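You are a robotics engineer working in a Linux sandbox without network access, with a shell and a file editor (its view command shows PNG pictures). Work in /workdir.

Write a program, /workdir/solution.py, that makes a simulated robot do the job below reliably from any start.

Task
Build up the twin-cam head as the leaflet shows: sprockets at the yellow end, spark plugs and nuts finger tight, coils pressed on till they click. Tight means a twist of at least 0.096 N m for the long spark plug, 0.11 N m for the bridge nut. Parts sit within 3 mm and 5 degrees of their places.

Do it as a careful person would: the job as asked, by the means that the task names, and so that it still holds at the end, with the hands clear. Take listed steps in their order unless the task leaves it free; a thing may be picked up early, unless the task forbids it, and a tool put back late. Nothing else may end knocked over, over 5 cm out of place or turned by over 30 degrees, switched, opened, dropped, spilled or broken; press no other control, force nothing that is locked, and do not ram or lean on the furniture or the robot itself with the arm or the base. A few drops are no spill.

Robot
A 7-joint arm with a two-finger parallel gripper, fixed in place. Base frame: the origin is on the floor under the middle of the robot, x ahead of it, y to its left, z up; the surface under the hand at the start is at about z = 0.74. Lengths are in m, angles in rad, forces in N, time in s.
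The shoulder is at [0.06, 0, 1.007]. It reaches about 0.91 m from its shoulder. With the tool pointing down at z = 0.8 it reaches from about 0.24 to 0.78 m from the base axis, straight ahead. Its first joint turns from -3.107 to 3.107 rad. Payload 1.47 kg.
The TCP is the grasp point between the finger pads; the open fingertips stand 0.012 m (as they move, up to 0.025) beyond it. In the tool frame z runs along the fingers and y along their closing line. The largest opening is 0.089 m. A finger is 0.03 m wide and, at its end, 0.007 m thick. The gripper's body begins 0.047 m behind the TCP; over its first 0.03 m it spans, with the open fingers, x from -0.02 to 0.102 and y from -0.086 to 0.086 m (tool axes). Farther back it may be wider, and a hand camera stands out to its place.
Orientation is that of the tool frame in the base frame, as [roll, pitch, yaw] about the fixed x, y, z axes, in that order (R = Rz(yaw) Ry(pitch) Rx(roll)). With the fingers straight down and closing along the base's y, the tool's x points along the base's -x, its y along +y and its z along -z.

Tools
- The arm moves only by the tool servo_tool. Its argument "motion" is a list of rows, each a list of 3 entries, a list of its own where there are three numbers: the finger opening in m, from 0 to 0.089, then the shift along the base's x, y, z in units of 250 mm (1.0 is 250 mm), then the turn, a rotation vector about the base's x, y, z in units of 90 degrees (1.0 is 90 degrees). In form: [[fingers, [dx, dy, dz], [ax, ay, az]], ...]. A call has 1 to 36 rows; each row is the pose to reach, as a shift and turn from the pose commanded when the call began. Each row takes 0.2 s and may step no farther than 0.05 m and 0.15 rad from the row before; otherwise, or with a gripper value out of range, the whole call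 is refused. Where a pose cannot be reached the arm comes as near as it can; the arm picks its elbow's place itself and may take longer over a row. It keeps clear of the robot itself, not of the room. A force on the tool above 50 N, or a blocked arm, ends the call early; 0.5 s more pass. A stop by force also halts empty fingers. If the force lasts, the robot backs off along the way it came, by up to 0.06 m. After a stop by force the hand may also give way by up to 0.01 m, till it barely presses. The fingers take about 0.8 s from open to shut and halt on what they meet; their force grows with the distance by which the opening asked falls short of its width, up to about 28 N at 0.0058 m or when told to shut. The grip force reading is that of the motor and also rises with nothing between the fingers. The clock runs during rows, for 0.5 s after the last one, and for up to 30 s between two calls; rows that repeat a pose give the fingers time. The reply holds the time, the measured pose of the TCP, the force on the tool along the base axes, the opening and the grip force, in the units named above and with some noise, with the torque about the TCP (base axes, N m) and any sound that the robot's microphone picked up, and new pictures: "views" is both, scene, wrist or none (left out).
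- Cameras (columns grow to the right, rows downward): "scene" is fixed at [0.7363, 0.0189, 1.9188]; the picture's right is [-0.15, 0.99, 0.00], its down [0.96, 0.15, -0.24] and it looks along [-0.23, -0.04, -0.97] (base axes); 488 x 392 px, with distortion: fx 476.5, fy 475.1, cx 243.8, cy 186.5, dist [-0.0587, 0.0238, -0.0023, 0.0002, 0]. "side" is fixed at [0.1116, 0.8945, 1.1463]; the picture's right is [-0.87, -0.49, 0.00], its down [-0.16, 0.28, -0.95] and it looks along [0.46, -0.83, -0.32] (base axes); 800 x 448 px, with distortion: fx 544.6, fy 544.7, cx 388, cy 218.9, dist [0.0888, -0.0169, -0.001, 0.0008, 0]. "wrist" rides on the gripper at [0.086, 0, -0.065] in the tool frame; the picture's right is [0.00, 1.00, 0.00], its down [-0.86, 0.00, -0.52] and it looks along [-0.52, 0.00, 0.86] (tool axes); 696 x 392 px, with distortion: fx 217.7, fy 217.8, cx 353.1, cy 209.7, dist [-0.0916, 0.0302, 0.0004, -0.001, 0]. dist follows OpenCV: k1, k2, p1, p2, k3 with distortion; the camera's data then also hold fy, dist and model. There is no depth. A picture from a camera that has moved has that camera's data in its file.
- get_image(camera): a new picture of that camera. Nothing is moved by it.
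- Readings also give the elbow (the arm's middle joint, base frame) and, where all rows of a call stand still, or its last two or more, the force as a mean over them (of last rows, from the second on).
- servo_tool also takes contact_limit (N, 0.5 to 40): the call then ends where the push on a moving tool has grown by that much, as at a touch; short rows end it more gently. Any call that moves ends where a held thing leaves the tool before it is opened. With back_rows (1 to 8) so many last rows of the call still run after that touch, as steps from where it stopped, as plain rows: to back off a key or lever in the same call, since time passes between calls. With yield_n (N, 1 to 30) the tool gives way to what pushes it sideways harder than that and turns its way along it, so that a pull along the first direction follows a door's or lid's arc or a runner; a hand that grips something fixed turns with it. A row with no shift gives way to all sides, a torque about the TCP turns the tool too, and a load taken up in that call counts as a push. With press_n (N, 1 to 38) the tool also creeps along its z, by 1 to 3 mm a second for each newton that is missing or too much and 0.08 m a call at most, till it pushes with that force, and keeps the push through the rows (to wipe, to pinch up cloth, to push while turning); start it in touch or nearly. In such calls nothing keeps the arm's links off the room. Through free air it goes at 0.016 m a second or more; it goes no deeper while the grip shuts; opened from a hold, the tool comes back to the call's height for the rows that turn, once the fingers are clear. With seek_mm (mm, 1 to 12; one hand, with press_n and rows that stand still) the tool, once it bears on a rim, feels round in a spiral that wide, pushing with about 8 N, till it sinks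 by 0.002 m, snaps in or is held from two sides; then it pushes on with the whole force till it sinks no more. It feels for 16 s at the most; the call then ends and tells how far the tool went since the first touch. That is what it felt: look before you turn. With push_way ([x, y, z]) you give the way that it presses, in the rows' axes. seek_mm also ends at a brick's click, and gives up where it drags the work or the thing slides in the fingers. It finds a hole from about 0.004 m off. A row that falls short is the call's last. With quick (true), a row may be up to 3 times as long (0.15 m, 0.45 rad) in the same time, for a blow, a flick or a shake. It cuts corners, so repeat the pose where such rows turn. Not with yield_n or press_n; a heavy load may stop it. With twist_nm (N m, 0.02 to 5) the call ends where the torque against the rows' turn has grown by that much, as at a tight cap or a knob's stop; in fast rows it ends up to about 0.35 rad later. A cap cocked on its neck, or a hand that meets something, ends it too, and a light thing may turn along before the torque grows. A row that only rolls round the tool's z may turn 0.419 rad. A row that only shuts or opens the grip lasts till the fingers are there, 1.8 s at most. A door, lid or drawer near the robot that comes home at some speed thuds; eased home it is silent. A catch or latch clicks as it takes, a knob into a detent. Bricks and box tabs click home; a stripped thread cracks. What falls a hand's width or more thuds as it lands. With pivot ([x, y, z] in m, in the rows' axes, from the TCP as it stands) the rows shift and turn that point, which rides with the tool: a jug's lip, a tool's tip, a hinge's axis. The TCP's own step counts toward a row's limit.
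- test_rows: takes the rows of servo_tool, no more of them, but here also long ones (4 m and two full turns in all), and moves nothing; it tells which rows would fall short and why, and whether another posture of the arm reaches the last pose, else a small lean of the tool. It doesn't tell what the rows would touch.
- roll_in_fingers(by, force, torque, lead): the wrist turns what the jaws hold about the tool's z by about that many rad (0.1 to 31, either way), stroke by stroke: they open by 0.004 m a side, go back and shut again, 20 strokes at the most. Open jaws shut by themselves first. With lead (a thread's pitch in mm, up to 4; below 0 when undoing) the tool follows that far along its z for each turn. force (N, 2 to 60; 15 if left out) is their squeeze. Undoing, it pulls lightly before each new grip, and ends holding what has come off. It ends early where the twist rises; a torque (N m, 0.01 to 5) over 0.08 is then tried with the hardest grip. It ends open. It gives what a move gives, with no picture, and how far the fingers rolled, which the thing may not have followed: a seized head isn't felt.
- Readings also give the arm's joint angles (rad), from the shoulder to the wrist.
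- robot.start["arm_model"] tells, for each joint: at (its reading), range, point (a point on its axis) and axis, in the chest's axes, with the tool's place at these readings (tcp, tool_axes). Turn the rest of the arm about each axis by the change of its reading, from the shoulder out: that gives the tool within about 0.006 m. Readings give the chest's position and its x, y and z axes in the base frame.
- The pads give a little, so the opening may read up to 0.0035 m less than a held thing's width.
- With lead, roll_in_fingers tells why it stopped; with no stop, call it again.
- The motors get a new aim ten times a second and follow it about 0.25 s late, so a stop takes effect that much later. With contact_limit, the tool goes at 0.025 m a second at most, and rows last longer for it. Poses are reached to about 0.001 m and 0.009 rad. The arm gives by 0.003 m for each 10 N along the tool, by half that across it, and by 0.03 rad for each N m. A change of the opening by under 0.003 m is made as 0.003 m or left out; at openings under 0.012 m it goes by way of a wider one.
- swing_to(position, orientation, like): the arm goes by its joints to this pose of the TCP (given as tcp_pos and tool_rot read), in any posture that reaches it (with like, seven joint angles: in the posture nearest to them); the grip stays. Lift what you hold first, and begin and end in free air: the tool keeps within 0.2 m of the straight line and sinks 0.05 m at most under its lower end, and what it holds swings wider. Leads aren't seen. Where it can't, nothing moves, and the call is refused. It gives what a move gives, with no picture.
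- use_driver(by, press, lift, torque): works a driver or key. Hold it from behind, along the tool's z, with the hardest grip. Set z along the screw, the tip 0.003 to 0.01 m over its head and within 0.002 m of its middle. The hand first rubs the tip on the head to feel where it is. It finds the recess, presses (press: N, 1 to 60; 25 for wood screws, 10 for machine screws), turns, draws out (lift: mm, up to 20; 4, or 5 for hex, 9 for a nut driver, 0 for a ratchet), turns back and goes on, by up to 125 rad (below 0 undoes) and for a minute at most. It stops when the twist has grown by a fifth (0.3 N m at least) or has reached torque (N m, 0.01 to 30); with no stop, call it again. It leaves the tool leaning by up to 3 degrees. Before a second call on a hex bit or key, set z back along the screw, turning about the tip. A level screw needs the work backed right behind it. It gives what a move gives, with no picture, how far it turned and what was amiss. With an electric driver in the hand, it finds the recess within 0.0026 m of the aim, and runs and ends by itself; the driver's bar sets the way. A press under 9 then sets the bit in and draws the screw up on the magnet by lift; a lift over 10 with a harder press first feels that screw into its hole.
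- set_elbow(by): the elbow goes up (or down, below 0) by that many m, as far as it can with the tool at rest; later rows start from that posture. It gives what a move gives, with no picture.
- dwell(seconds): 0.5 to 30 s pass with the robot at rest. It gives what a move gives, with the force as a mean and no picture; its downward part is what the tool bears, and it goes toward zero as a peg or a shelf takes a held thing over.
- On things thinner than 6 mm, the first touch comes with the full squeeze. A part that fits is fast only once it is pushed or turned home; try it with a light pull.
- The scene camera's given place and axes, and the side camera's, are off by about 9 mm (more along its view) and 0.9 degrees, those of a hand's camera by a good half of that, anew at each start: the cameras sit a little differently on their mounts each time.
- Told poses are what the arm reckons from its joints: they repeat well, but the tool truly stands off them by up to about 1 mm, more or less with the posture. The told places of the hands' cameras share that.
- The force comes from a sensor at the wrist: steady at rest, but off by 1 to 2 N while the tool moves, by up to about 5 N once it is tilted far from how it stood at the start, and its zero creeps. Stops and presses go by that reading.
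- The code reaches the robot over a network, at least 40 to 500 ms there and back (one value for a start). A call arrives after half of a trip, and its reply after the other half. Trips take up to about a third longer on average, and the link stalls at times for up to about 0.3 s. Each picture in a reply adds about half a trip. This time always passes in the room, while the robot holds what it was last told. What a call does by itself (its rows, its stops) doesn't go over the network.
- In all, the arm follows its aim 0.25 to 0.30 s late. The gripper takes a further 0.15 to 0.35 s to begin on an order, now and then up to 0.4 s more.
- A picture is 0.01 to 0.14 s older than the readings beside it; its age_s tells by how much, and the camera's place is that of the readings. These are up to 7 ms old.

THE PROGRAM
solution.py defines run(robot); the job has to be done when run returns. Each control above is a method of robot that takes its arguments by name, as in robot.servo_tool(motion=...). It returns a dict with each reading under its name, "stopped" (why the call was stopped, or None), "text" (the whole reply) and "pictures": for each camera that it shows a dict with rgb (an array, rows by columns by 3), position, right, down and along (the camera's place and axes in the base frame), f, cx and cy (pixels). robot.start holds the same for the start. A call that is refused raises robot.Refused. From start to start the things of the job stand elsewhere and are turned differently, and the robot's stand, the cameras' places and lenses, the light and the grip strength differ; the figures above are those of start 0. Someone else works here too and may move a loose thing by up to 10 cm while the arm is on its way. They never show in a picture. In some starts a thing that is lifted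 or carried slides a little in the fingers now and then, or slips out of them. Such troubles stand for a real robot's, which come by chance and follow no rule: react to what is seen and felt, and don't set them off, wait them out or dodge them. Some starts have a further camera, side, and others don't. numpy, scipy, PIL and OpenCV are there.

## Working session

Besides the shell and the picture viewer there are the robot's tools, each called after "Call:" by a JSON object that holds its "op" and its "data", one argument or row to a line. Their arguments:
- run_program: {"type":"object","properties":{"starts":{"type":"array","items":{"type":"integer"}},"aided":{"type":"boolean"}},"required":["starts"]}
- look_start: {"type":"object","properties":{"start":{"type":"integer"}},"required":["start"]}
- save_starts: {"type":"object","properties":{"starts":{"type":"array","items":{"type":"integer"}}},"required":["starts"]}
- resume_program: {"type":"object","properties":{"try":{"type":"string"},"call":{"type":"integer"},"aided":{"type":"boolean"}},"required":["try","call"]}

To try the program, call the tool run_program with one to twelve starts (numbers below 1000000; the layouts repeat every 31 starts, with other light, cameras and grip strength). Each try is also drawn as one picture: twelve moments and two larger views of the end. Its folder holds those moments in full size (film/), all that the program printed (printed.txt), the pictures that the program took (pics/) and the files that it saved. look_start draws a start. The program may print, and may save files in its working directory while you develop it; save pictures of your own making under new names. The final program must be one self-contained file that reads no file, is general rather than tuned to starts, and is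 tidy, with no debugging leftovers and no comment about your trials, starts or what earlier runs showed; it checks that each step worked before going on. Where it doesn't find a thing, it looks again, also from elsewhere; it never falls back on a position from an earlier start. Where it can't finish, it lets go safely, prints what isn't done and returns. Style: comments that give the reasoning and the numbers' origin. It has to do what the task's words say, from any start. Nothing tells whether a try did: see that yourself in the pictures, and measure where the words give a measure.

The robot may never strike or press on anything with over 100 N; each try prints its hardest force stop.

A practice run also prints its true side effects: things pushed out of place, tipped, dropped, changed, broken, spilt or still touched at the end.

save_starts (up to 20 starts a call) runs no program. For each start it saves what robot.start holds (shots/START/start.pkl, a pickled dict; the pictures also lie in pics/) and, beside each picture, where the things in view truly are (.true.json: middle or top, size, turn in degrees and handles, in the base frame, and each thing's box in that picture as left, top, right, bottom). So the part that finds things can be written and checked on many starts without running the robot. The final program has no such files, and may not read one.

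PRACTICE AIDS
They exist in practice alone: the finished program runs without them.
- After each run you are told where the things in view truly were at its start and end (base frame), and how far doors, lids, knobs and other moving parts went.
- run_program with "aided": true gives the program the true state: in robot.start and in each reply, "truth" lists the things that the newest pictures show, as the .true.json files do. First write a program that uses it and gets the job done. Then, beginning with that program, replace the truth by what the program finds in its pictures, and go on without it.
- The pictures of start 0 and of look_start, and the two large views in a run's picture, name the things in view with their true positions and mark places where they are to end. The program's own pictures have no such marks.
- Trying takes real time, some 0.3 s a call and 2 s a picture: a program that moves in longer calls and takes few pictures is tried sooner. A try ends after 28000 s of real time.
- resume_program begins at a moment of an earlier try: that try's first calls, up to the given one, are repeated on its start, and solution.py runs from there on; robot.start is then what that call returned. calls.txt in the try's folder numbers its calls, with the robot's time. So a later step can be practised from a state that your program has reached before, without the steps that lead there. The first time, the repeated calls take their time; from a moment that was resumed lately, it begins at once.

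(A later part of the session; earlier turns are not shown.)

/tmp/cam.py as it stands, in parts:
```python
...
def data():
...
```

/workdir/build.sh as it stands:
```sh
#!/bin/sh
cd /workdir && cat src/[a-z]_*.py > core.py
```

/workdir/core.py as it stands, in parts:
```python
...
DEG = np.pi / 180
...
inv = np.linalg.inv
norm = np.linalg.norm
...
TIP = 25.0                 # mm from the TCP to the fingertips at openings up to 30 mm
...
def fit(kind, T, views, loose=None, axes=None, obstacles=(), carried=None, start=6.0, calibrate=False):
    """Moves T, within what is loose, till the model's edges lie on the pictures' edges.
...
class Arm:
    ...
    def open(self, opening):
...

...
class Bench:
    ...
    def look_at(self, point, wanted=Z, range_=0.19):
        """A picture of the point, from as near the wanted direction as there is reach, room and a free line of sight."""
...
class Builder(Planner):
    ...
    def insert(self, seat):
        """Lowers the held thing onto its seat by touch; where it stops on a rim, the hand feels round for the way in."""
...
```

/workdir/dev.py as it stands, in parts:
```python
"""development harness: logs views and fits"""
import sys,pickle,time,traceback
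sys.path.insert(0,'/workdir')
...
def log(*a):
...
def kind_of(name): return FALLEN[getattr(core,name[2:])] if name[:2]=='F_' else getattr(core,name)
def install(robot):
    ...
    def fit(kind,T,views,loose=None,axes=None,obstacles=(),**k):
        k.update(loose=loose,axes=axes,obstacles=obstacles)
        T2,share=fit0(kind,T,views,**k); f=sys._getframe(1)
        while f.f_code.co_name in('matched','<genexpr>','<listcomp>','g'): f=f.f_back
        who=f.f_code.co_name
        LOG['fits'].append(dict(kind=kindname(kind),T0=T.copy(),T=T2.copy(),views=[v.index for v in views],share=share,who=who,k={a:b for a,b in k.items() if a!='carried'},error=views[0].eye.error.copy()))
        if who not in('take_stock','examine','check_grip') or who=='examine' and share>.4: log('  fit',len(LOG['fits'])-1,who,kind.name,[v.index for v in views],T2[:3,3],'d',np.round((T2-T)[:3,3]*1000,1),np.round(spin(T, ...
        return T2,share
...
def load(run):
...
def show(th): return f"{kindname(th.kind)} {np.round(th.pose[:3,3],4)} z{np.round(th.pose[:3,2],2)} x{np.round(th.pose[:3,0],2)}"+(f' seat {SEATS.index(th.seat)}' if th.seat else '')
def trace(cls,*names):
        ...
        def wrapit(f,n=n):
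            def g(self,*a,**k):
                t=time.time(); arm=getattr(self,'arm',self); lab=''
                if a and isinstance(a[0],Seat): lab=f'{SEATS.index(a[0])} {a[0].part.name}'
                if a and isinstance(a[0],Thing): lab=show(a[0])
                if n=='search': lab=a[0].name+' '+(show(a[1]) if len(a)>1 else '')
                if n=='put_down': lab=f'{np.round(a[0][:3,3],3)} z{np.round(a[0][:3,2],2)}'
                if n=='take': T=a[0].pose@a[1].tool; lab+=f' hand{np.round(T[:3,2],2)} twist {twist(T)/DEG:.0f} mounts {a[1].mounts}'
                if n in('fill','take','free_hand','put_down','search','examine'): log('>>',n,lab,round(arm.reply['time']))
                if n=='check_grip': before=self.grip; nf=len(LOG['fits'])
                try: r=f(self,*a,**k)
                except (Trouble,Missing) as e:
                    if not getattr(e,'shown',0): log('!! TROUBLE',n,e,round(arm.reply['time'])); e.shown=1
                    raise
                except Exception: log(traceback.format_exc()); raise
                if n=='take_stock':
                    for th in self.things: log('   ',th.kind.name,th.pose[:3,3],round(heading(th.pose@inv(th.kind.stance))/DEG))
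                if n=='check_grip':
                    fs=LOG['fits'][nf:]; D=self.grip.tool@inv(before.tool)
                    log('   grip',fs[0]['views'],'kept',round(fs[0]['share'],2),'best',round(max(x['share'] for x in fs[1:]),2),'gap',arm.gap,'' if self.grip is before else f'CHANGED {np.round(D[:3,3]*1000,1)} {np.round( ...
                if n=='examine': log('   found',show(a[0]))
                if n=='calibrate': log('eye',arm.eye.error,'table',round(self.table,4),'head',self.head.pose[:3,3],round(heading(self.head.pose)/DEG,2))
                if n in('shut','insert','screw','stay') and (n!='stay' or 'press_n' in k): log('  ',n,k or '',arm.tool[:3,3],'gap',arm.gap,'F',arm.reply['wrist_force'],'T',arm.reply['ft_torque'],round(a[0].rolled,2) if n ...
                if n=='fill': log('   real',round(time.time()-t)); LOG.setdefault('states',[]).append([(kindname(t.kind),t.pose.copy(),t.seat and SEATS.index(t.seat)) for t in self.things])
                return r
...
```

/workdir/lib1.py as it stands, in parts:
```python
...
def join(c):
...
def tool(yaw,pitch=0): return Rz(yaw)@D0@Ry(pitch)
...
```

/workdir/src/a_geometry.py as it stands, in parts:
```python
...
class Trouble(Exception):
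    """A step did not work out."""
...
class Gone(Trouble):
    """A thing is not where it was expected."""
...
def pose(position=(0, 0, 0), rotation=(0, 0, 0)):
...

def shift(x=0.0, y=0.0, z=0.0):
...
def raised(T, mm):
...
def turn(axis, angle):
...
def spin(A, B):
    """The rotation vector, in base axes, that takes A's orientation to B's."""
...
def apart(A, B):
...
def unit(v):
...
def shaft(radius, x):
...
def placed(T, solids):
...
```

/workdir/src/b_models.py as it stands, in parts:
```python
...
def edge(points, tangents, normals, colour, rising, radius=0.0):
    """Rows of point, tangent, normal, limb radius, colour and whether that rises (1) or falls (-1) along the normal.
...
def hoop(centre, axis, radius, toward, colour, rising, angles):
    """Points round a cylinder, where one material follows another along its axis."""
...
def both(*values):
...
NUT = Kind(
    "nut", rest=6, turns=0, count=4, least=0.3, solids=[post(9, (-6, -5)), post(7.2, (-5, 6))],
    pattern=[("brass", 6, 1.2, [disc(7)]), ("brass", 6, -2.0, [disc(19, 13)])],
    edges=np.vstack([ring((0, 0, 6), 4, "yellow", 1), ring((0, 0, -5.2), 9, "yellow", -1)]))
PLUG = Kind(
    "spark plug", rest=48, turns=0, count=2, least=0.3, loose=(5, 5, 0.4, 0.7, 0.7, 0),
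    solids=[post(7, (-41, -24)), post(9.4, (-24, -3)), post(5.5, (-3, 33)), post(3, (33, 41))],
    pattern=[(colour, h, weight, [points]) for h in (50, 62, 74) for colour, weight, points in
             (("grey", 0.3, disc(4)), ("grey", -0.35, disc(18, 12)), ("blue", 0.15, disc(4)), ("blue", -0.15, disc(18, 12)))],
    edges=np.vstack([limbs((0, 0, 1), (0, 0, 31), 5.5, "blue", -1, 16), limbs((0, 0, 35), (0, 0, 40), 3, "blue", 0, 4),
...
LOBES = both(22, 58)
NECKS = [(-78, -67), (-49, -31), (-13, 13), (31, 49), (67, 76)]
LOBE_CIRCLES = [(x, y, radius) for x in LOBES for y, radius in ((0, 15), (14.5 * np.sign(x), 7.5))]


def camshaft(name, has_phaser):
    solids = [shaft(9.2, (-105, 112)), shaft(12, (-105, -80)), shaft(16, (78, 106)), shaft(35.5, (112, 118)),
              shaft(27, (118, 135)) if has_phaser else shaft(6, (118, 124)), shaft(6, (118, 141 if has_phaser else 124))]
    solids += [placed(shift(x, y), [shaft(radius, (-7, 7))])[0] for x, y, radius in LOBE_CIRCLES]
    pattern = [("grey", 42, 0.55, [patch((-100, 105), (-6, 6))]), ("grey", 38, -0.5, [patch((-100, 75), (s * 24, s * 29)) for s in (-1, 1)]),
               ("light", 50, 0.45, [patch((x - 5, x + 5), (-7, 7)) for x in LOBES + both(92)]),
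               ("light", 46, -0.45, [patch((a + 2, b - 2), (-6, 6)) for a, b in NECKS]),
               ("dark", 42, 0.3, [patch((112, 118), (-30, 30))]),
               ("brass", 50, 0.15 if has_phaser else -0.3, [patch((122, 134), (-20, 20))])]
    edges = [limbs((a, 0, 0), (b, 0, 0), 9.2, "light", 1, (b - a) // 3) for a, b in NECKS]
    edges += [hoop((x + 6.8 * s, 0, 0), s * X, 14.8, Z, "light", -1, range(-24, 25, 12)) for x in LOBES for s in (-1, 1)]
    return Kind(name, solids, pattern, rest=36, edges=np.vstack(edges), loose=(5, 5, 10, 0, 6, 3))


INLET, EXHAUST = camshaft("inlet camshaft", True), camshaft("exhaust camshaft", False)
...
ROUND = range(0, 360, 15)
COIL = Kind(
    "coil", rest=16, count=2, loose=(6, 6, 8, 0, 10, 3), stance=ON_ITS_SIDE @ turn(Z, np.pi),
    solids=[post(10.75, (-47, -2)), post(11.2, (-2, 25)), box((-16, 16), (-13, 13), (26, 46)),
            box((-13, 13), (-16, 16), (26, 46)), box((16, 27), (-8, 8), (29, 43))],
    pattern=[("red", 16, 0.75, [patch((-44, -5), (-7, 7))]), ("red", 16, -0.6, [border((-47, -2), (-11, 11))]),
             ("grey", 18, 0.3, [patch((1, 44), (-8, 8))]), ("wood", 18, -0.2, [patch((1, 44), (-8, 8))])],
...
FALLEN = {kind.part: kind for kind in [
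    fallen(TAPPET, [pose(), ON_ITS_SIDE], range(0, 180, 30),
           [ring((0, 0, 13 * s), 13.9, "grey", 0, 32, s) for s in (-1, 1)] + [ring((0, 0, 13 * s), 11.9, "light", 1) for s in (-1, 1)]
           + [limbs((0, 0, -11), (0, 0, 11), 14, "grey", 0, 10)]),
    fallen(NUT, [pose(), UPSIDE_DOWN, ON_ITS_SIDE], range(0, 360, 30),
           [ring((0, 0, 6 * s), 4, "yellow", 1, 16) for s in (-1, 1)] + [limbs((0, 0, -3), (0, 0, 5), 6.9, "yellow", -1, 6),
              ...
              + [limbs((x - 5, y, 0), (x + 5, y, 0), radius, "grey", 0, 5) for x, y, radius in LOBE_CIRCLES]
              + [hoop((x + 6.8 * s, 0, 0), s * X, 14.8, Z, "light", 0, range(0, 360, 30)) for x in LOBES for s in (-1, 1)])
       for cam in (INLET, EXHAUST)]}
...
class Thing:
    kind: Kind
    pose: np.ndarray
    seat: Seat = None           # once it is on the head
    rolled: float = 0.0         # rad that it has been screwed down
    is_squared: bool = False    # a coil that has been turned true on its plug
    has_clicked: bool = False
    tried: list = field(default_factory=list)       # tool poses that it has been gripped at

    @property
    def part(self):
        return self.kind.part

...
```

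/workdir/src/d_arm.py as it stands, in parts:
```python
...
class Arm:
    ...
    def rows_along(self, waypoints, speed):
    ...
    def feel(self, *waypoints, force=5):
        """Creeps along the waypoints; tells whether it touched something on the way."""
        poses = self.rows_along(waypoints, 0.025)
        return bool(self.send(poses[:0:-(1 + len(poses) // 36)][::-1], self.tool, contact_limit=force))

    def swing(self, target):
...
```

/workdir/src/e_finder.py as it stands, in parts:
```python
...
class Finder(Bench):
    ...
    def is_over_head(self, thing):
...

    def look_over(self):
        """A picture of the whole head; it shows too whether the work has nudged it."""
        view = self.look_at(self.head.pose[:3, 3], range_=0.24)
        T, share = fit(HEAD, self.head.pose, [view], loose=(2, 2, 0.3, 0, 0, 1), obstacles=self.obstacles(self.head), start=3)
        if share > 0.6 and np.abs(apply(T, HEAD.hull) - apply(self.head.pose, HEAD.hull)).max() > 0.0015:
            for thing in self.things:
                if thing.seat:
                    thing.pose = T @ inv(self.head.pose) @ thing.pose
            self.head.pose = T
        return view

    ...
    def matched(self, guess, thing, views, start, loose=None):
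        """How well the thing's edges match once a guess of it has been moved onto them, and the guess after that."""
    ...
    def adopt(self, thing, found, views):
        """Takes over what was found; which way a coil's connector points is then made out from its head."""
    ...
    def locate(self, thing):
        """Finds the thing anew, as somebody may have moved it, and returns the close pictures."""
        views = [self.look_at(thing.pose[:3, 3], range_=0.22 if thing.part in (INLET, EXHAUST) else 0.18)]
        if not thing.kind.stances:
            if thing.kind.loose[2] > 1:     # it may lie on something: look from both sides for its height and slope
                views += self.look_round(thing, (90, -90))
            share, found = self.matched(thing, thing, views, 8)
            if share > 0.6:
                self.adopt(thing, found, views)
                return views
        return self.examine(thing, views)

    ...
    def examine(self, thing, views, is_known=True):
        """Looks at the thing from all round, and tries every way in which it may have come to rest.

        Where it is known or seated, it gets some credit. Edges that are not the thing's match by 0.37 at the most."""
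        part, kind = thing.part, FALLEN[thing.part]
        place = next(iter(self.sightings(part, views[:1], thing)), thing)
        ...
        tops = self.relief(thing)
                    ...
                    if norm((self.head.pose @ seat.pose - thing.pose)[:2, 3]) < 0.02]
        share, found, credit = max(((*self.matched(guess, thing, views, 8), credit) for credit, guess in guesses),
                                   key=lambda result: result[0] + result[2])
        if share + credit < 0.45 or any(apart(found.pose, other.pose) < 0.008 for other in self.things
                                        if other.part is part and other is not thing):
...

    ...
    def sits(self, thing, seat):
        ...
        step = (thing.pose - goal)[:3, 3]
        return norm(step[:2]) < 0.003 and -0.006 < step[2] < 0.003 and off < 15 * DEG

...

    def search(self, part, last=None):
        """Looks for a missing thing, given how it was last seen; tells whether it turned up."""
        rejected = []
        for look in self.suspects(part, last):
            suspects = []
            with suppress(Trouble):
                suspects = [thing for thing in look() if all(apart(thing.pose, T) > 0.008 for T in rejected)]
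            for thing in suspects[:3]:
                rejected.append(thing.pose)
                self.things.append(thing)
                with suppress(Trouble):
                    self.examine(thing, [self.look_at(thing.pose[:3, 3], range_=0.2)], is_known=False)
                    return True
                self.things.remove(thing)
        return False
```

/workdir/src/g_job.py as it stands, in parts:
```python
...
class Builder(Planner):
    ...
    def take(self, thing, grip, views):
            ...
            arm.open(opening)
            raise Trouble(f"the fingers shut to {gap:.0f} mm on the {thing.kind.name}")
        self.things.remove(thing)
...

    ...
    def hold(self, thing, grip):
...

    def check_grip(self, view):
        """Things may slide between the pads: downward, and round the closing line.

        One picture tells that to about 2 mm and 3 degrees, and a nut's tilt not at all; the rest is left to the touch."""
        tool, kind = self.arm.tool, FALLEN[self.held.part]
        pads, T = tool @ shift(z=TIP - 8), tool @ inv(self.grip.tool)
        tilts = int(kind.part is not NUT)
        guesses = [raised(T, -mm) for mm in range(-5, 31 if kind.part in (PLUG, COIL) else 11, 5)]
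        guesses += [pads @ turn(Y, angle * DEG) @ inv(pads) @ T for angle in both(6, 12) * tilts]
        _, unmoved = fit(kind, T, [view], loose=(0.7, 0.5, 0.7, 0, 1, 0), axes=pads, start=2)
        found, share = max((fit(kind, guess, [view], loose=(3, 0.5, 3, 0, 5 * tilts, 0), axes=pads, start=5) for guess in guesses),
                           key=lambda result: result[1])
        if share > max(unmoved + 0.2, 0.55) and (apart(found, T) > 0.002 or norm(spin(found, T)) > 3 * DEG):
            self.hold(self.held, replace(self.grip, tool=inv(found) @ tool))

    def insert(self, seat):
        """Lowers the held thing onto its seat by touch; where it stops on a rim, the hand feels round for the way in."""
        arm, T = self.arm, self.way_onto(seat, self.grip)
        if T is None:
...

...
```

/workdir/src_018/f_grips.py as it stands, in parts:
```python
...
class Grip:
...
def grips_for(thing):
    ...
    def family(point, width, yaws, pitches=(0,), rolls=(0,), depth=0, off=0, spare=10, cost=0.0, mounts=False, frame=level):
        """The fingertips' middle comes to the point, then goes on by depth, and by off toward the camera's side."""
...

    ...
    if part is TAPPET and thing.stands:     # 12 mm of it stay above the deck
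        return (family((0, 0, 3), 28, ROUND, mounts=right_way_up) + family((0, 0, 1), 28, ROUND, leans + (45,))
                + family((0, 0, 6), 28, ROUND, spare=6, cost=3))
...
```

```bash
cd /workdir && python3 - <<'E'
def sub(f,a,b,n=1):
    p='src/'+f; s=open(p).read(); assert s.count(a)>=1,(f,a); assert n==0 or s.count(a)==n,(f,a,s.count(a)); open(p,'w').write(s.replace(a,b))
sub('b_models.py','''LOBE_CIRCLES = [(x, y, radius) for x in LOBES for y, radius in ((0, 15), (14.5 * np.sign(x), 7.5))]

''','''LOBE_CIRCLES = [(x, y * np.sign(x), radius) for x in LOBES for y, radius in ((0, 15), (15.7, 6.3))]


def lobe_rims(x):
    """The rims of a lobe's two faces: base circle, nose, and the flanks, which touch both at 56 degrees from the nose."""
    angles = np.r_[np.linspace(-56, 56, 5), [56] * 5, np.linspace(56, 304, 12), [304] * 5] * DEG
    nose = np.r_[[1] * 5, np.linspace(1, 0, 7)[1:-1], [0] * 12, np.linspace(0, 1, 7)[1:-1]][:, None]
    out = np.sign(x) * np.c_[0 * angles, np.cos(angles), np.sin(angles)]
    points = x * X + (15 - 8.7 * nose) * out + 15.7 * nose * np.sign(x) * Y
    return np.vstack([edge(points + 6.1 * s * X, np.cross(X, out), out + s * X, "light", 0) for s in (-1, 1)])

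''')
sub('b_models.py',"[shaft(radius, (-7, 7))])[0] for x, y, radius in LOBE_CIRCLES]","[shaft(radius, (-6.1, 6.1))])[0] for x, y, radius in LOBE_CIRCLES]\n    solids += [placed(shift(x, 7.8 * np.sign(x)), [shaft(10.6, (-6.1, 6.1))])[0] for x in LOBES]")
sub('b_models.py',"hoop((x + 6.8 * s, 0, 0), s * X, 14.8, Z, \"light\", -1","hoop((x + 6.1 * s, 0, 0), s * X, 14.9, Z, \"light\", -1")
sub('b_models.py','''              + [hoop((x + 6.8 * s, 0, 0), s * X, 14.8, Z, "light", 0, range(0, 360, 30)) for x in LOBES for s in (-1, 1)])''','''              + [lobe_rims(x) for x in LOBES])''')
E
./build.sh; cat > /tmp/a.py <<'E'
import sys; sys.path.insert(0,'/tmp')
from cam import *
D=data()
for run,vi in (('021_start5',[95,96,97,98]),('021_start5',[99,100,101,102]),('021_start5',None),('018_start1',None)):
    L,V,eye=load(run)
    fs=[f for f in L['fits'] if f['who']=='examine' and (f['views']==vi if vi else f['kind']=='F_EXHAUST')]
    f=max(fs,key=lambda f:f['share']); D.append((run,'exam',kind_of(f['kind']).part,Thing(INLET,f['T']).level,[V[i] for i in f['views']],f['k']['obstacles']))
for r,w,k,T,vs,ob in D:
    k=FALLEN[k]; out=[]
    if w[:4]=='held':
        if w[4:] in('104','105') : pass
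        T=T.copy(); x=T[:3,0]; z=unit(-vs[0].tool[:3,2]+x*(x@vs[0].tool[:3,2])); T[:3,:3]=np.c_[x,np.cross(z,x),z]
    for roll in range(-180,180,30):
        F,sh=fit(k,T@turn(X,roll*DEG),vs,loose=(6,6,6,10,10,10) if w[:4]!='held' else (3,.5,3,15,5,0),obstacles=ob,start=8 if w[:4]!='held' else 5)
        out.append((round(sh,2),round(Rotation.from_matrix((inv(T)@F)[:3,:3]).as_rotvec()[0]/DEG)))
    out.sort(reverse=True); print(r,w,' '.join(f'{s}:{a}' for s,a in out[:7]))
E
time python3 /tmp/a.py
```

```text
018_start1 locate 0.79:-2 0.79:-3 0.79:-4 0.7:94 0.68:61 0.68:-60 0.65:-92
018_start1 held88 0.9:1 0.9:0 0.9:0 0.58:132 0.57:39 0.57:-65 0.57:-91
018_start1 held101 0.88:-1 0.88:-1 0.88:-1 0.62:68 0.61:149 0.6:90 0.6:-48
021_start0 locate 0.71:-1 0.71:-3 0.71:-5 0.63:96 0.61:63 0.61:-91 0.57:111
021_start0 locate 0.7:2 0.7:-5 0.69:-3 0.67:94 0.62:71 0.62:-56 0.6:112
021_start0 held101 0.87:-2 0.86:0 0.86:-1 0.6:33 0.56:-78 0.52:-134 0.51:-63
021_start0 held102 0.7:0 0.7:0 0.68:0 0.49:180 0.49:34 0.48:149 0.47:-78
021_start0 held109 0.67:-10 0.66:-11 0.54:40 0.53:-78 0.52:43 0.51:-70 0.46:139
021_start0 held110 0.71:-9 0.71:-9 0.7:-9 0.5:-80 0.45:39 0.45:-133 0.44:-119
021_start2 locate 0.73:0 0.73:-3 0.72:-2 0.67:96 0.62:-91 0.61:56 0.61:-59
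021_start2 locate 0.78:3 0.77:4 0.77:1 0.67:93 0.65:-101 0.65:-102 0.62:-53
021_start2 held108 0.89:0 0.89:0 0.64:-79 0.62:-112 0.58:134 0.58:134 0.57:34
021_start2 held109 0.88:2 0.88:1 0.85:1 0.6:-77 0.53:38 0.51:142 0.49:-148
021_start2 held116 0.89:-1 0.88:0 0.88:-1 0.57:40 0.53:-78 0.52:-112 0.48:-69
021_start2 held117 0.75:1 0.73:-1 0.72:1 0.58:43 0.55:-79 0.53:136 0.51:134
021_start5 locate 0.73:-4 0.73:-6 0.72:0 0.68:97 0.67:-58 0.67:-91 0.62:63
021_start5 held104 0.77:-6 0.76:-3 0.64:1 0.4:48 0.39:-75 0.38:158 0.37:117
021_start5 held105 0.82:-1 0.79:-4 0.7:1 0.42:172 0.41:-86 0.35:143 0.34:-108
021_start5 held112 0.72:0 0.69:0 0.68:-1 0.53:128 0.53:107 0.53:95 0.47:52
021_start5 held119 0.68:9 0.67:9 0.55:85 0.53:132 0.53:71 0.51:-46 0.5:108
021_start5 held120 0.71:9 0.7:10 0.68:9 0.51:-116 0.5:133 0.5:90 0.47:109
021_start5 exam 0.77:-4 0.77:-6 0.76:-7 0.74:-15 0.64:98 0.64:-92 0.63:112
021_start5 exam 0.78:-7 0.77:-5 0.77:-6 0.74:-17 0.67:98 0.65:111 0.65:-92
021_start5 exam 0.69:3 0.68:4 0.68:2 0.6:-104 0.57:-113 0.56:110 0.56:95
018_start1 exam 0.76:1 0.76:0 0.76:0 0.62:-99 0.62:-107 0.61:93 0.6:-62
real	0m43.675s
user	0m43.241s
sys	0m0.598s
```

```bash
cd /workdir && cat > /tmp/a.py <<'E'
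import sys; sys.path.insert(0,'/tmp')
from cam import *
D=data()
for r,w,k,T,vs,ob in D:
    if w[:4]!='held': continue
    k=FALLEN[k]; out=''
    if w[4:] in('104','105') and r=='021_start5': T=T@turn(X,-21*DEG)
    pads=vs[0].tool@shift(z=TIP-8)
    for roll in (0,5,-5,10,-10):
        T0=T@turn(X,roll*DEG)
        un=fit(k,T0,vs,loose=(.7,.5,.7,0,1,0),axes=pads,start=2)[1]
        F,sh=fit(k,T0,vs,loose=(3,.5,3,8,5,0),axes=pads,start=4)
        out+=f' | {roll}: {un:.2f} {sh:.2f} {Rotation.from_matrix((inv(T)@F)[:3,:3]).as_rotvec()[0]/DEG:.0f}'
    print(r,w,out)
E
time python3 /tmp/a.py
```

```text
018_start1 held88  | 0: 0.90 0.90 0 | 5: 0.81 0.90 1 | -5: 0.82 0.89 0 | 10: 0.65 0.91 1 | -10: 0.55 0.90 -0
018_start1 held101  | 0: 0.86 0.88 2 | 5: 0.88 0.88 2 | -5: 0.68 0.88 2 | 10: 0.55 0.88 2 | -10: 0.59 0.87 1
021_start0 held101  | 0: 0.84 0.86 -1 | 5: 0.76 0.85 -0 | -5: 0.81 0.88 -2 | 10: 0.63 0.85 0 | -10: 0.60 0.86 -3
021_start0 held102  | 0: 0.70 0.70 -0 | 5: 0.64 0.71 0 | -5: 0.65 0.69 -0 | 10: 0.57 0.71 1 | -10: 0.48 0.69 -1
021_start0 held109  | 0: 0.62 0.66 -1 | 5: 0.56 0.67 -0 | -5: 0.63 0.67 -1 | 10: 0.52 0.64 0 | -10: 0.50 0.69 -1
021_start0 held110  | 0: 0.68 0.72 1 | 5: 0.68 0.71 1 | -5: 0.54 0.72 1 | 10: 0.51 0.69 2 | -10: 0.53 0.72 1
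021_start2 held108  | 0: 0.89 0.90 -0 | 5: 0.82 0.89 0 | -5: 0.81 0.90 -0 | 10: 0.64 0.90 0 | -10: 0.62 0.89 -1
021_start2 held109  | 0: 0.85 0.88 1 | 5: 0.80 0.88 2 | -5: 0.76 0.89 1 | 10: 0.60 0.87 2 | -10: 0.54 0.85 1
021_start2 held116  | 0: 0.86 0.86 -1 | 5: 0.81 0.88 -0 | -5: 0.83 0.88 -1 | 10: 0.63 0.86 0 | -10: 0.65 0.88 -1
021_start2 held117  | 0: 0.73 0.72 1 | 5: 0.67 0.75 1 | -5: 0.68 0.72 -0 | 10: 0.62 0.75 2 | -10: 0.59 0.75 -1
021_start5 held104  | 0: 0.33 0.47 4 | 5: 0.40 0.44 12 | -5: 0.25 0.48 4 | 10: 0.24 0.71 30 | -10: 0.28 0.40 -6
021_start5 held105  | 0: 0.41 0.43 0 | 5: 0.46 0.48 6 | -5: 0.39 0.49 -1 | 10: 0.40 0.67 31 | -10: 0.40 0.43 -5
021_start5 held112  | 0: 0.67 0.73 1 | 5: 0.65 0.68 5 | -5: 0.65 0.69 -4 | 10: 0.57 0.64 11 | -10: 0.58 0.63 -10
021_start5 held119  | 0: 0.55 0.68 -9 | 5: 0.45 0.68 -9 | -5: 0.69 0.69 -9 | 10: 0.48 0.69 -8 | -10: 0.67 0.69 -9
021_start5 held120  | 0: 0.48 0.72 -8 | 5: 0.40 0.72 -8 | -5: 0.80 0.70 -9 | 10: 0.38 0.76 -8 | -10: 0.71 0.70 -9
real	0m12.170s
user	0m11.849s
sys	0m0.356s
```

```bash
cd /workdir && cat > /tmp/a.py <<'E'
import sys; sys.path.insert(0,'/workdir')
from dev import *; import viz
L,V,eye=load('021_start5')
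last=None
for i,d in enumerate(L['views']):
    x=[(x['centre'],x['yaw'],x['tilt']) for x in d['truth'] or [] if 'exhaust' in x['name']]
    if x and x!=last: print(i,d['who'],x,np.round(d['tool'][:3,2],2)); last=x
for f in L['fits']:
    if f['who']=='check_grip' and f['views'][0] in(119,120) and f['k']['start']==2: print(f['views'],np.round(f['T0'][:3,2],2),np.round(f['T0'][:3,0],2),f['share'])
E
python3 /tmp/a.py; grep ">> take F_EXH" runs/021_start5/log.txt
```

```text
0 sweep [([0.698, -0.411, 0.768], 145.0, 8)] [ 0.29  0.43 -0.86]
94 <lambda> [([0.698, -0.411, 0.768], 145.0, 9)] [ 0.41 -0.31 -0.85]
112 take [([0.698, -0.411, 0.783], 145.0, 8)] [ 0.3  -0.21 -0.93]
113 carry [([0.711, -0.242, 0.776], 114.0, 5)] [ 0.16 -0.37 -0.91]
114 locate [([0.711, -0.243, 0.764], 114.0, 6)] [ 0.48 -0.19 -0.86]
119 take [([0.712, -0.243, 0.78], 114.0, 6)] [ 0.1   0.17 -0.98]
120 carry [([0.565, -0.009, 0.872], -91.0, 9)] [-0.31  0.   -0.95]
121 look_over [([0.565, -0.009, 0.847], -90.0, 8)] [ 0.52 -0.   -0.85]
139 look_over [([0.565, -0.009, 0.847], -90.0, 7)] [ 0.51  0.   -0.86]
144 look_over [([0.565, -0.009, 0.847], -90.0, 6)] [ 0.52  0.   -0.86]
149 look_over [([0.565, -0.009, 0.847], -90.0, 3)] [ 0.51 -0.   -0.86]
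154 look_over [([0.565, -0.01, 0.847], -90.0, 0)] [ 0.51  0.   -0.86]
[119] [ 0.19 -0.04  0.98] [-0.4   0.91  0.11] 0.5471698113207547
[120] [ 0. -0.  1.] [-0.01 -1.   -0.  ] 0.49056603773584906
>> take F_EXHAUST [ 0.7141 -0.2517  0.7625] z[ 0.18 -0.04  0.98] x[-0.4   0.91  0.11] hand[ 0.11  0.17 -0.98] twist 46 mounts True 1045
```

```bash
cd /workdir && python3 - <<'E'
def sub(f,a,b,n=1):
    p='src/'+f; s=open(p).read(); assert s.count(a)>=1,(f,a); assert n==0 or s.count(a)==n,(f,a,s.count(a)); open(p,'w').write(s.replace(a,b))
def between(f,a,b,new):
    p='src/'+f; s=open(p).read(); i=s.index(a); j=s.index(b,i) if b else len(s); open(p,'w').write(s[:i]+new+s[j:])
sub('e_finder.py','''        Where it is known or seated, it gets some credit. Edges that are not the thing's match by 0.37 at the most."""''',
'''        Where it is known or seated, it gets some credit. Edges that are not the thing's match by 0.45 at the most,
        save an empty bore's, which look like a tappet sunk deep into the deck."""''')
sub('e_finder.py','''        share, found, credit = max(((*self.matched(guess, thing, views, 8), credit) for credit, guess in guesses),
                                   key=lambda result: result[0] + result[2])
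''','''        results = [(*self.matched(guess, thing, views, 8), credit) for credit, guess in guesses]
        share, found, credit = max([(0, thing, 0)] + [result for result in results if not self.is_buried(result[1])],
                                   key=lambda result: result[0] + result[2])
''')
sub('e_finder.py','''        self.adopt(thing, found, views)
        thing.seat = next(''','''        self.adopt(thing, found, views)
        thing.share = share
        thing.seat = next(''')
sub('e_finder.py','''    def look_over(self):''','''    def is_buried(self, thing):
        return self.is_over_head(thing) and thing.pose[2, 3] < self.head.pose[2, 3] - 0.006

    def look_over(self):''')
sub('e_finder.py',"-0.006 < step[2] < 0.003","-0.005 < step[2] < 0.003")
between('e_finder.py','    def search(',None,'''    def search(self, part, last=None):
        """Looks for a missing thing, given how it was last seen; tells whether it turned up.

        In the open a thing's edges match by 0.6 or more. Less will do only if nothing better is seen anywhere."""
        examined, doubtful = [], []
        for look in self.suspects(part, last):
            suspects = []
            with suppress(Trouble):
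                suspects = [thing for thing in look() if all(apart(thing.pose, T) > 0.008 for T in examined)]
            for thing in suspects[:3]:
                examined.append(thing.pose)
                self.things.append(thing)
                with suppress(Trouble):
                    self.examine(thing, [self.look_at(thing.pose[:3, 3], range_=0.2)], is_known=False)
                    if thing.share > 0.57:
                        return True
                    doubtful.append(thing)
                self.things.remove(thing)
        self.things += sorted(doubtful, key=lambda thing: thing.share)[-1:]
        return bool(doubtful)
''')
sub('b_models.py','''    rolled: float = 0.0 ''','''    share: float = 0.0          # of its edges that matched when it was last examined
    rolled: float = 0.0 ''')
sub('g_job.py','''            raise Trouble(f"the fingers shut to''','''            raise Gone(thing) if gap < 4 else Trouble(f"the fingers shut to''')
between('g_job.py','    def check_grip(','    def insert(','''    def check_grip(self, view):
        """Things may slide between the pads: downward, round the closing line, and a camshaft round its length.

        One picture tells that to about 2 mm and 3 degrees, and a nut's tilt not at all; the rest is left to the touch."""
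        tool, kind = self.arm.tool, FALLEN[self.held.part]
        pads, T = tool @ shift(z=TIP - 8), tool @ inv(self.grip.tool)
        tilts, rolls = kind.part is not NUT, kind.part in (INLET, EXHAUST) and self.grip.mounts
        guesses = [raised(T, -mm) for mm in range(-5, 31 if kind.part in (PLUG, COIL) else 11, 5)]
        guesses += [pads @ turn(Y, angle * DEG) @ inv(pads) @ T for angle in both(6, 12) * tilts]
        guesses += [T @ turn(X, angle * DEG) for angle in both(25) * rolls]
        _, unmoved = fit(kind, T, [view], loose=(0.7, 0.5, 0.7, 0, 1, 0), axes=pads, start=2)
        found, share = max((fit(kind, guess, [view], loose=(3, 0.5, 3, 8 * rolls, 5 * tilts, 0), axes=pads, start=5)
                            for guess in guesses), key=lambda result: result[1])
        is_clearly_better = share > max(unmoved + (0.04 if rolls else 0.2), 0.55)
        if is_clearly_better and (apart(found, T) > 0.002 or norm(spin(found, T)) > 3 * DEG):
            self.hold(self.held, replace(self.grip, tool=inv(found) @ tool))

''')
sub('d_arm.py','''        """Creeps along the waypoints; tells whether it touched something on the way."""
        poses = self.rows_along(waypoints, 0.025)''','''        """Creeps along the waypoints; tells whether it touched something on the way.

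        Steel meeting steel gives a blow of about 2 N for each mm/s."""
        poses = self.rows_along(waypoints, 0.018)''')
sub('f_grips.py',"family((0, 0, 3), 28, ROUND, mounts=right_way_up)","family((0, 0, 3.5), 28, ROUND, mounts=right_way_up)")
p='dev.py'; s=open(p).read()
s=s.replace("log('   real',round(time.time()-t));","log('   real',round(time.time()-t),'rss',resource.getrusage(0).ru_maxrss//1024);").replace("import sys,pickle,time,traceback","import sys,pickle,time,traceback,resource")
s=s.replace("if n=='examine': log('   found',show(a[0]))","if n=='examine': log('   found',show(a[0]),round(a[0].share,2))")
s=s.replace("who=='examine' and share>.4","who=='examine' and share>.4 and kind.part not in(INLET,EXHAUST)")
open(p,'w').write(s)
E
./build.sh; python3 mock.py 021_start2 0.01 1; grep -E "TROUBLE|Traceback|Error|overreach" /tmp/mock/log.txt | head; grep rss /tmp/mock/log.txt | tail -1; free -m; nproc
```

```text
tappet: it slipped out of the fingers
nut: it slipped out of the fingers
nut: it slipped out of the fingers
The head is built up.
sim 2014 real 68
!! TROUBLE insert it slipped out of the fingers 212
!! TROUBLE insert it slipped out of the fingers 1145
!! TROUBLE put_down it slipped out of the fingers 1316
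   real 3 rss 533
               total        used        free      shared  buff/cache   available
Mem:            3984         350        3264          13         596        3633
Swap:              0           0           0
2
```

Call:
{"op": "run_program", "data": {
  "starts": [8,3,4,6,7,9],
  "aided": true
}}

```text
start 8: the program ran to its end; ended at 2514 s after 915 calls; force stops 0; side effects: none; picture: runs/022_start8/film.png
truly, at the start (base frame, m): bucket tappet middle [0.332, 0.285, 0.753], turned 82.0 degrees; bucket tappet middle [0.799, 0.259, 0.753], turned -15.0 degrees; bucket tappet middle [0.682, 0.493, 0.753], turned -171.0 degrees; bucket tappet middle [0.443, 0.434, 0.753], turned -88.0 degrees; bucket tappet middle [0.439, 0.383, 0.753], turned 35.0 degrees; bucket tappet middle [0.372, 0.036, 0.753], turned -78.0 degrees; bucket tappet middle [0.719, 0.125, 0.753], turned -126.0 degrees; bucket tappet middle [0.404, 0.129, 0.753], turned -68.0 degrees; inlet camshaft middle [0.599, -0.338, 0.783], turned -90.0 degrees; exhaust camshaft middle [0.795, -0.384, 0.768], turned -49.0 degrees; cam bridge middle [0.441, 0.215, 0.752], turned -89.0 degrees; cam bridge middle [0.469, 0.293, 0.752], turned -92.0 degrees; long spark plug middle [0.396, -0.156, 0.788], turned -76.0 degrees; long spark plug middle [0.41, -0.214, 0.788], turned -76.0 degrees; pencil coil middle [0.389, -0.302, 0.762], turned 140.0 degrees; pencil coil middle [0.509, -0.494, 0.754], turned 161.0 degrees
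truly, at the end (base frame, m): bucket tappet middle [0.615, -0.022, 0.819], turned 37.0 degrees; bucket tappet middle [0.525, -0.058, 0.819], turned 42.0 degrees; bucket tappet middle [0.615, -0.058, 0.819], turned 69.0 degrees; bucket tappet middle [0.615, 0.058, 0.819], turned -58.0 degrees; bucket tappet middle [0.525, 0.058, 0.819], turned -85.0 degrees; bucket tappet middle [0.525, 0.022, 0.819], turned -79.0 degrees; bucket tappet middle [0.615, 0.022, 0.819], turned 162.0 degrees; bucket tappet middle [0.525, -0.022, 0.819], turned -98.0 degrees; inlet camshaft middle [0.525, -0.018, 0.847], turned -90.0 degrees; exhaust camshaft middle [0.615, -0.01, 0.847], turned -90.0 degrees; cam bridge middle [0.57, 0.091, 0.86], turned -90.0 degrees; cam bridge middle [0.57, -0.092, 0.86], turned -90.0 degrees; long spark plug middle [0.57, 0.04, 0.848], turned -41.0 degrees; long spark plug middle [0.57, -0.04, 0.848], turned -40.0 degrees; pencil coil middle [0.564, 0.04, 0.894], turned -90.0 degrees; pencil coil middle [0.564, -0.04, 0.894], turned -89.0 degrees
The head is built up.

start 3: the program ran to its end; ended at 2138 s after 849 calls; force stops 0; side effects: none; picture: runs/022_start3/film.png
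truly, at the start (base frame, m): bucket tappet middle [0.805, 0.213, 0.753], turned 105.0 degrees; bucket tappet middle [0.821, 0.305, 0.753], turned -92.0 degrees; bucket tappet middle [0.421, 0.377, 0.753], turned -52.0 degrees; bucket tappet middle [0.493, 0.176, 0.753], turned -153.0 degrees; bucket tappet middle [0.706, 0.141, 0.753], turned -16.0 degrees; bucket tappet middle [0.848, 0.37, 0.753], turned 23.0 degrees; bucket tappet middle [0.41, -0.101, 0.753], turned 92.0 degrees; bucket tappet middle [0.681, 0.465, 0.753], turned -11.0 degrees; inlet camshaft middle [0.58, -0.314, 0.783], turned -112.0 degrees; exhaust camshaft middle [0.666, -0.34, 0.783], turned -112.0 degrees; cam bridge middle [0.517, 0.475, 0.752], turned -27.0 degrees; cam bridge middle [0.393, 0.085, 0.752], turned 26.0 degrees; long spark plug middle [0.445, -0.2, 0.788], turned -90.0 degrees; long spark plug middle [0.445, -0.26, 0.788], turned -90.0 degrees; pencil coil middle [0.347, -0.304, 0.753], turned -153.0 degrees; pencil coil middle [0.416, -0.448, 0.754], turned 120.0 degrees
truly, at the end (base frame, m): bucket tappet middle [0.525, 0.058, 0.819], turned 13.0 degrees; bucket tappet middle [0.615, 0.058, 0.819], turned -32.0 degrees; bucket tappet middle [0.615, -0.022, 0.819], turned -98.0 degrees; bucket tappet middle [0.525, 0.022, 0.819], turned 177.0 degrees; bucket tappet middle [0.615, 0.022, 0.819], turned -35.0 degrees; bucket tappet middle [0.525, -0.058, 0.819], turned -19.0 degrees; bucket tappet middle [0.525, -0.022, 0.819], turned 136.0 degrees; bucket tappet middle [0.615, -0.058, 0.819], turned -116.0 degrees; inlet camshaft middle [0.525, -0.019, 0.847], turned -90.0 degrees; exhaust camshaft middle [0.615, -0.01, 0.847], turned -90.0 degrees; cam bridge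 middle [0.57, -0.092, 0.86], turned -90.0 degrees; cam bridge middle [0.57, 0.092, 0.86], turned 90.0 degrees; long spark plug middle [0.57, 0.04, 0.848], turned -56.0 degrees; long spark plug middle [0.57, -0.04, 0.848], turned -55.0 degrees; pencil coil middle [0.563, 0.04, 0.894], turned -90.0 degrees; pencil coil middle [0.563, -0.04, 0.894], turned -89.0 degrees
The head is built up.

start 4: the program ran to its end; ended at 1081 s after 507 calls; force stops 0; side effects: none; picture: runs/022_start4/film.png
truly, at the start (base frame, m): bucket tappet middle [0.564, 0.4, 0.753], turned -121.0 degrees; bucket tappet middle [0.659, 0.561, 0.753], turned -10.0 degrees; bucket tappet middle [0.446, 0.311, 0.753], turned -122.0 degrees; bucket tappet middle [0.741, 0.065, 0.753], turned 95.0 degrees; bucket tappet middle [0.449, 0.486, 0.753], turned 126.0 degrees; bucket tappet middle [0.772, 0.005, 0.753], turned -152.0 degrees; bucket tappet middle [0.455, 0.134, 0.753], turned -122.0 degrees; bucket tappet middle [0.443, 0.048, 0.753], turned 158.0 degrees; inlet camshaft middle [0.658, -0.231, 0.783], turned -83.0 degrees; exhaust camshaft middle [0.746, -0.211, 0.783], turned -83.0 degrees; cam bridge middle [0.501, 0.256, 0.752], turned 174.0 degrees; cam bridge middle [0.545, 0.57, 0.752], turned 60.0 degrees; long spark plug middle [0.503, -0.14, 0.788], turned -89.0 degrees; long spark plug middle [0.504, -0.2, 0.788], turned -89.0 degrees; pencil coil middle [0.439, -0.24, 0.754], turned 99.0 degrees; pencil coil middle [0.497, -0.379, 0.76], turned -92.0 degrees
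truly, at the end (base frame, m): bucket tappet middle [0.575, 0.107, 0.819], turned 119.0 degrees; bucket tappet middle [0.665, -0.008, 0.819], turned -131.0 degrees; bucket tappet middle [0.665, 0.028, 0.819], turned -167.0 degrees; bucket tappet middle [0.665, 0.108, 0.819], turned 156.0 degrees; bucket tappet middle [0.575, 0.028, 0.819], turned 177.0 degrees; bucket tappet middle [0.575, 0.072, 0.819], turned 141.0 degrees; inlet camshaft middle [0.575, 0.032, 0.847], turned -90.0 degrees; exhaust camshaft middle [0.665, 0.04, 0.847], turned -90.0 degrees; cam bridge middle [0.62, 0.142, 0.86], turned 90.0 degrees; cam bridge middle [0.545, 0.57, 0.752], turned 60.0 degrees; long spark plug middle [0.62, 0.09, 0.848], turned -54.0 degrees; long spark plug middle [0.62, 0.01, 0.848], turned -52.0 degrees; pencil coil middle [0.439, -0.24, 0.754], turned 99.0 degrees; pencil coil middle [0.497, -0.379, 0.76], turned -92.0 degrees; bridge nut middle [0.456, 0.361, 0.746], turned -22.0 degrees; bridge nut middle [0.574, 0.257, 0.746], turned -91.0 degrees
bridge: the bridge is not where it was expected
bridge: there is no way to take the bridge
bridge: there is no way to take the bridge
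bridge: there is no way to take the bridge
bridge: there is no way to take the bridge
bridge: there is no way to take the bridge
bridge: there is no way to take the bridge
bridge: there is no way to take the bridge
bridge: there is no way to take the bridge
bridge: there is no way to take the bridge
bridge: there is no way to take the bridge
bridge: there is no way to take the bridge
bridge: there is no way to take the bridge
bridge: there is no way to take the bridge
bridge: there is no way to take the bridge
Not done: bridge, nut, nut, nut, nut, coil, coil

start 6: the program ran to its end; ended at 828 s after 346 calls; force stops 0; side effects: none; picture: runs/022_start6/film.png
truly, at the start (base frame, m): bucket tappet middle [0.485, 0.215, 0.753], turned -28.0 degrees; bucket tappet middle [0.541, 0.289, 0.753], turned -132.0 degrees; bucket tappet middle [0.494, 0.385, 0.753], turned 163.0 degrees; bucket tappet middle [0.704, -0.009, 0.753], turned 68.0 degrees; bucket tappet middle [0.444, 0.318, 0.753], turned 99.0 degrees; bucket tappet middle [0.618, 0.426, 0.753], turned 152.0 degrees; bucket tappet middle [0.417, -0.116, 0.753], turned -8.0 degrees; bucket tappet middle [0.839, 0.164, 0.753], turned -7.0 degrees; inlet camshaft middle [0.59, -0.361, 0.783], turned -87.0 degrees; exhaust camshaft middle [0.679, -0.348, 0.783], turned -87.0 degrees; cam bridge middle [0.457, 0.057, 0.752], turned 180.0 degrees; cam bridge middle [0.394, 0.018, 0.752], turned 11.0 degrees; long spark plug middle [0.48, -0.314, 0.788], turned -118.0 degrees; long spark plug middle [0.452, -0.367, 0.788], turned -118.0 degrees; pencil coil middle [0.335, -0.429, 0.752], turned 155.0 degrees; pencil coil middle [0.439, -0.597, 0.754], turned -11.0 degrees
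truly, at the end (base frame, m): bucket tappet middle [0.615, -0.079, 0.819], turned -59.0 degrees; bucket tappet middle [0.525, -0.122, 0.819], turned 138.0 degrees; bucket tappet middle [0.525, -0.042, 0.819], turned 43.0 degrees; bucket tappet middle [0.525, -0.159, 0.819], turned 80.0 degrees; bucket tappet middle [0.615, -0.122, 0.819], turned 54.0 degrees; bucket tappet middle [0.615, -0.043, 0.819], turned -162.0 degrees; bucket tappet middle [0.525, -0.078, 0.819], turned -23.0 degrees; bucket tappet middle [0.839, 0.164, 0.753], turned -7.0 degrees; inlet camshaft middle [0.59, -0.361, 0.783], turned -87.0 degrees; exhaust camshaft middle [0.679, -0.348, 0.783], turned -87.0 degrees; cam bridge middle [0.457, 0.057, 0.752], turned 180.0 degrees; cam bridge middle [0.394, 0.018, 0.752], turned 11.0 degrees; long spark plug middle [0.57, -0.06, 0.848], turned -81.0 degrees; long spark plug middle [0.57, -0.14, 0.848], turned -82.0 degrees; pencil coil middle [0.335, -0.429, 0.752], turned 155.0 degrees; pencil coil middle [0.439, -0.597, 0.754], turned -11.0 degrees
tappet: the fingers touched something beside the tappet
tappet: there is no way to take the tappet
tappet: there is no way to take the tappet
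tappet: there is no way to take the tappet
tappet: there is no way to take the tappet
tappet: there is no way to take the tappet
tappet: there is no way to take the tappet
tappet: there is no way to take the tappet
tappet: there is no way to take the tappet
tappet: there is no way to take the tappet
tappet: there is no way to take the tappet
tappet: there is no way to take the tappet
tappet: there is no way to take the tappet
tappet: there is no way to take the tappet
tappet: there is no way to take the tappet
Not done: tappet, inlet camshaft, exhaust camshaft, bridge, bridge, nut, nut, nut, nut, coil, coil

start 7: the program ran to its end; ended at 2169 s after 889 calls; force stops 0; side effects: none; picture: runs/022_start7/film.png
truly, at the start (base frame, m): bucket tappet middle [0.591, 0.486, 0.753], turned -49.0 degrees; bucket tappet middle [0.389, 0.488, 0.753], turned 33.0 degrees; bucket tappet middle [0.561, -0.016, 0.753], turned -137.0 degrees; bucket tappet middle [0.685, 0.324, 0.753], turned -106.0 degrees; bucket tappet middle [0.548, 0.082, 0.753], turned 148.0 degrees; bucket tappet middle [0.602, 0.409, 0.753], turned -20.0 degrees; bucket tappet middle [0.311, 0.572, 0.753], turned -104.0 degrees; bucket tappet middle [0.55, 0.175, 0.753], turned 144.0 degrees; inlet camshaft middle [0.447, -0.284, 0.783], turned -80.0 degrees; exhaust camshaft middle [0.609, -0.323, 0.768], turned 129.0 degrees; cam bridge middle [0.272, 0.094, 0.752], turned 163.0 degrees; cam bridge middle [0.294, 0.239, 0.752], turned -98.0 degrees; long spark plug middle [0.297, -0.119, 0.788], turned -92.0 degrees; long spark plug middle [0.294, -0.179, 0.788], turned -92.0 degrees; pencil coil middle [0.238, -0.266, 0.76], turned 14.0 degrees; pencil coil middle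 [0.326, -0.335, 0.756], turned -39.0 degrees
truly, at the end (base frame, m): bucket tappet middle [0.465, -0.008, 0.819], turned -173.0 degrees; bucket tappet middle [0.375, 0.108, 0.819], turned 77.0 degrees; bucket tappet middle [0.375, -0.008, 0.819], turned -106.0 degrees; bucket tappet middle [0.375, 0.072, 0.819], turned 147.0 degrees; bucket tappet middle [0.465, 0.028, 0.819], turned -50.0 degrees; bucket tappet middle [0.465, 0.107, 0.819], turned -90.0 degrees; bucket tappet middle [0.374, 0.028, 0.819], turned 128.0 degrees; inlet camshaft middle [0.375, 0.031, 0.847], turned -90.0 degrees; exhaust camshaft middle [0.465, 0.04, 0.847], turned -90.0 degrees; cam bridge middle [0.42, 0.142, 0.86], turned -90.0 degrees; cam bridge middle [0.42, -0.042, 0.86], turned -90.0 degrees; long spark plug middle [0.42, 0.09, 0.848], turned -42.0 degrees; long spark plug middle [0.42, 0.01, 0.848], turned -57.0 degrees; pencil coil middle [0.413, 0.09, 0.894], turned -91.0 degrees; pencil coil middle [0.413, 0.01, 0.894], turned -90.0 degrees; bridge nut middle [0.351, 0.142, 0.876], turned -58.0 degrees
The head is built up.

start 9: the program ran to its end; ended at 2039 s after 845 calls; force stops 0; side effects: none; picture: runs/022_start9/film.png
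truly, at the start (base frame, m): bucket tappet middle [0.714, 0.449, 0.753], turned -73.0 degrees; bucket tappet middle [0.615, 0.437, 0.753], turned 147.0 degrees; bucket tappet middle [0.406, 0.233, 0.753], turned 55.0 degrees; bucket tappet middle [0.417, 0.4, 0.753], turned 25.0 degrees; bucket tappet middle [0.72, 0.312, 0.753], turned -109.0 degrees; bucket tappet middle [0.681, 0.102, 0.753], turned -95.0 degrees; bucket tappet middle [0.372, 0.135, 0.753], turned -17.0 degrees; bucket tappet middle [0.634, 0.018, 0.753], turned 169.0 degrees; inlet camshaft middle [0.56, -0.402, 0.783], turned -93.0 degrees; exhaust camshaft middle [0.651, -0.399, 0.783], turned -93.0 degrees; cam bridge middle [0.473, 0.204, 0.752], turned -13.0 degrees; cam bridge middle [0.338, 0.297, 0.752], turned -174.0 degrees; long spark plug middle [0.352, -0.128, 0.788], turned -85.0 degrees; long spark plug middle [0.358, -0.188, 0.788], turned -85.0 degrees; pencil coil middle [0.317, -0.252, 0.756], turned 159.0 degrees; pencil coil middle [0.364, -0.379, 0.761], turned -85.0 degrees
truly, at the end (base frame, m): bucket tappet middle [0.565, -0.108, 0.819], turned -173.0 degrees; bucket tappet middle [0.565, 0.008, 0.819], turned 176.0 degrees; bucket tappet middle [0.565, -0.072, 0.819], turned 25.0 degrees; bucket tappet middle [0.475, 0.008, 0.819], turned -90.0 degrees; bucket tappet middle [0.475, -0.108, 0.819], turned 113.0 degrees; bucket tappet middle [0.475, -0.072, 0.819], turned -140.0 degrees; bucket tappet middle [0.475, -0.028, 0.819], turned -48.0 degrees; bucket tappet middle [0.565, -0.028, 0.819], turned 139.0 degrees; inlet camshaft middle [0.475, -0.068, 0.847], turned -90.0 degrees; exhaust camshaft middle [0.565, -0.06, 0.847], turned -90.0 degrees; cam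 bridge middle [0.521, 0.042, 0.86], turned -90.0 degrees; cam bridge middle [0.52, -0.142, 0.86], turned 90.0 degrees; long spark plug middle [0.52, -0.01, 0.848], turned -34.0 degrees; long spark plug middle [0.52, -0.09, 0.848], turned -64.0 degrees; pencil coil middle [0.513, -0.09, 0.894], turned -90.0 degrees; pencil coil middle [0.514, -0.01, 0.894], turned -90.0 degrees
tappet: it slipped out of the fingers
The head is built up.
```

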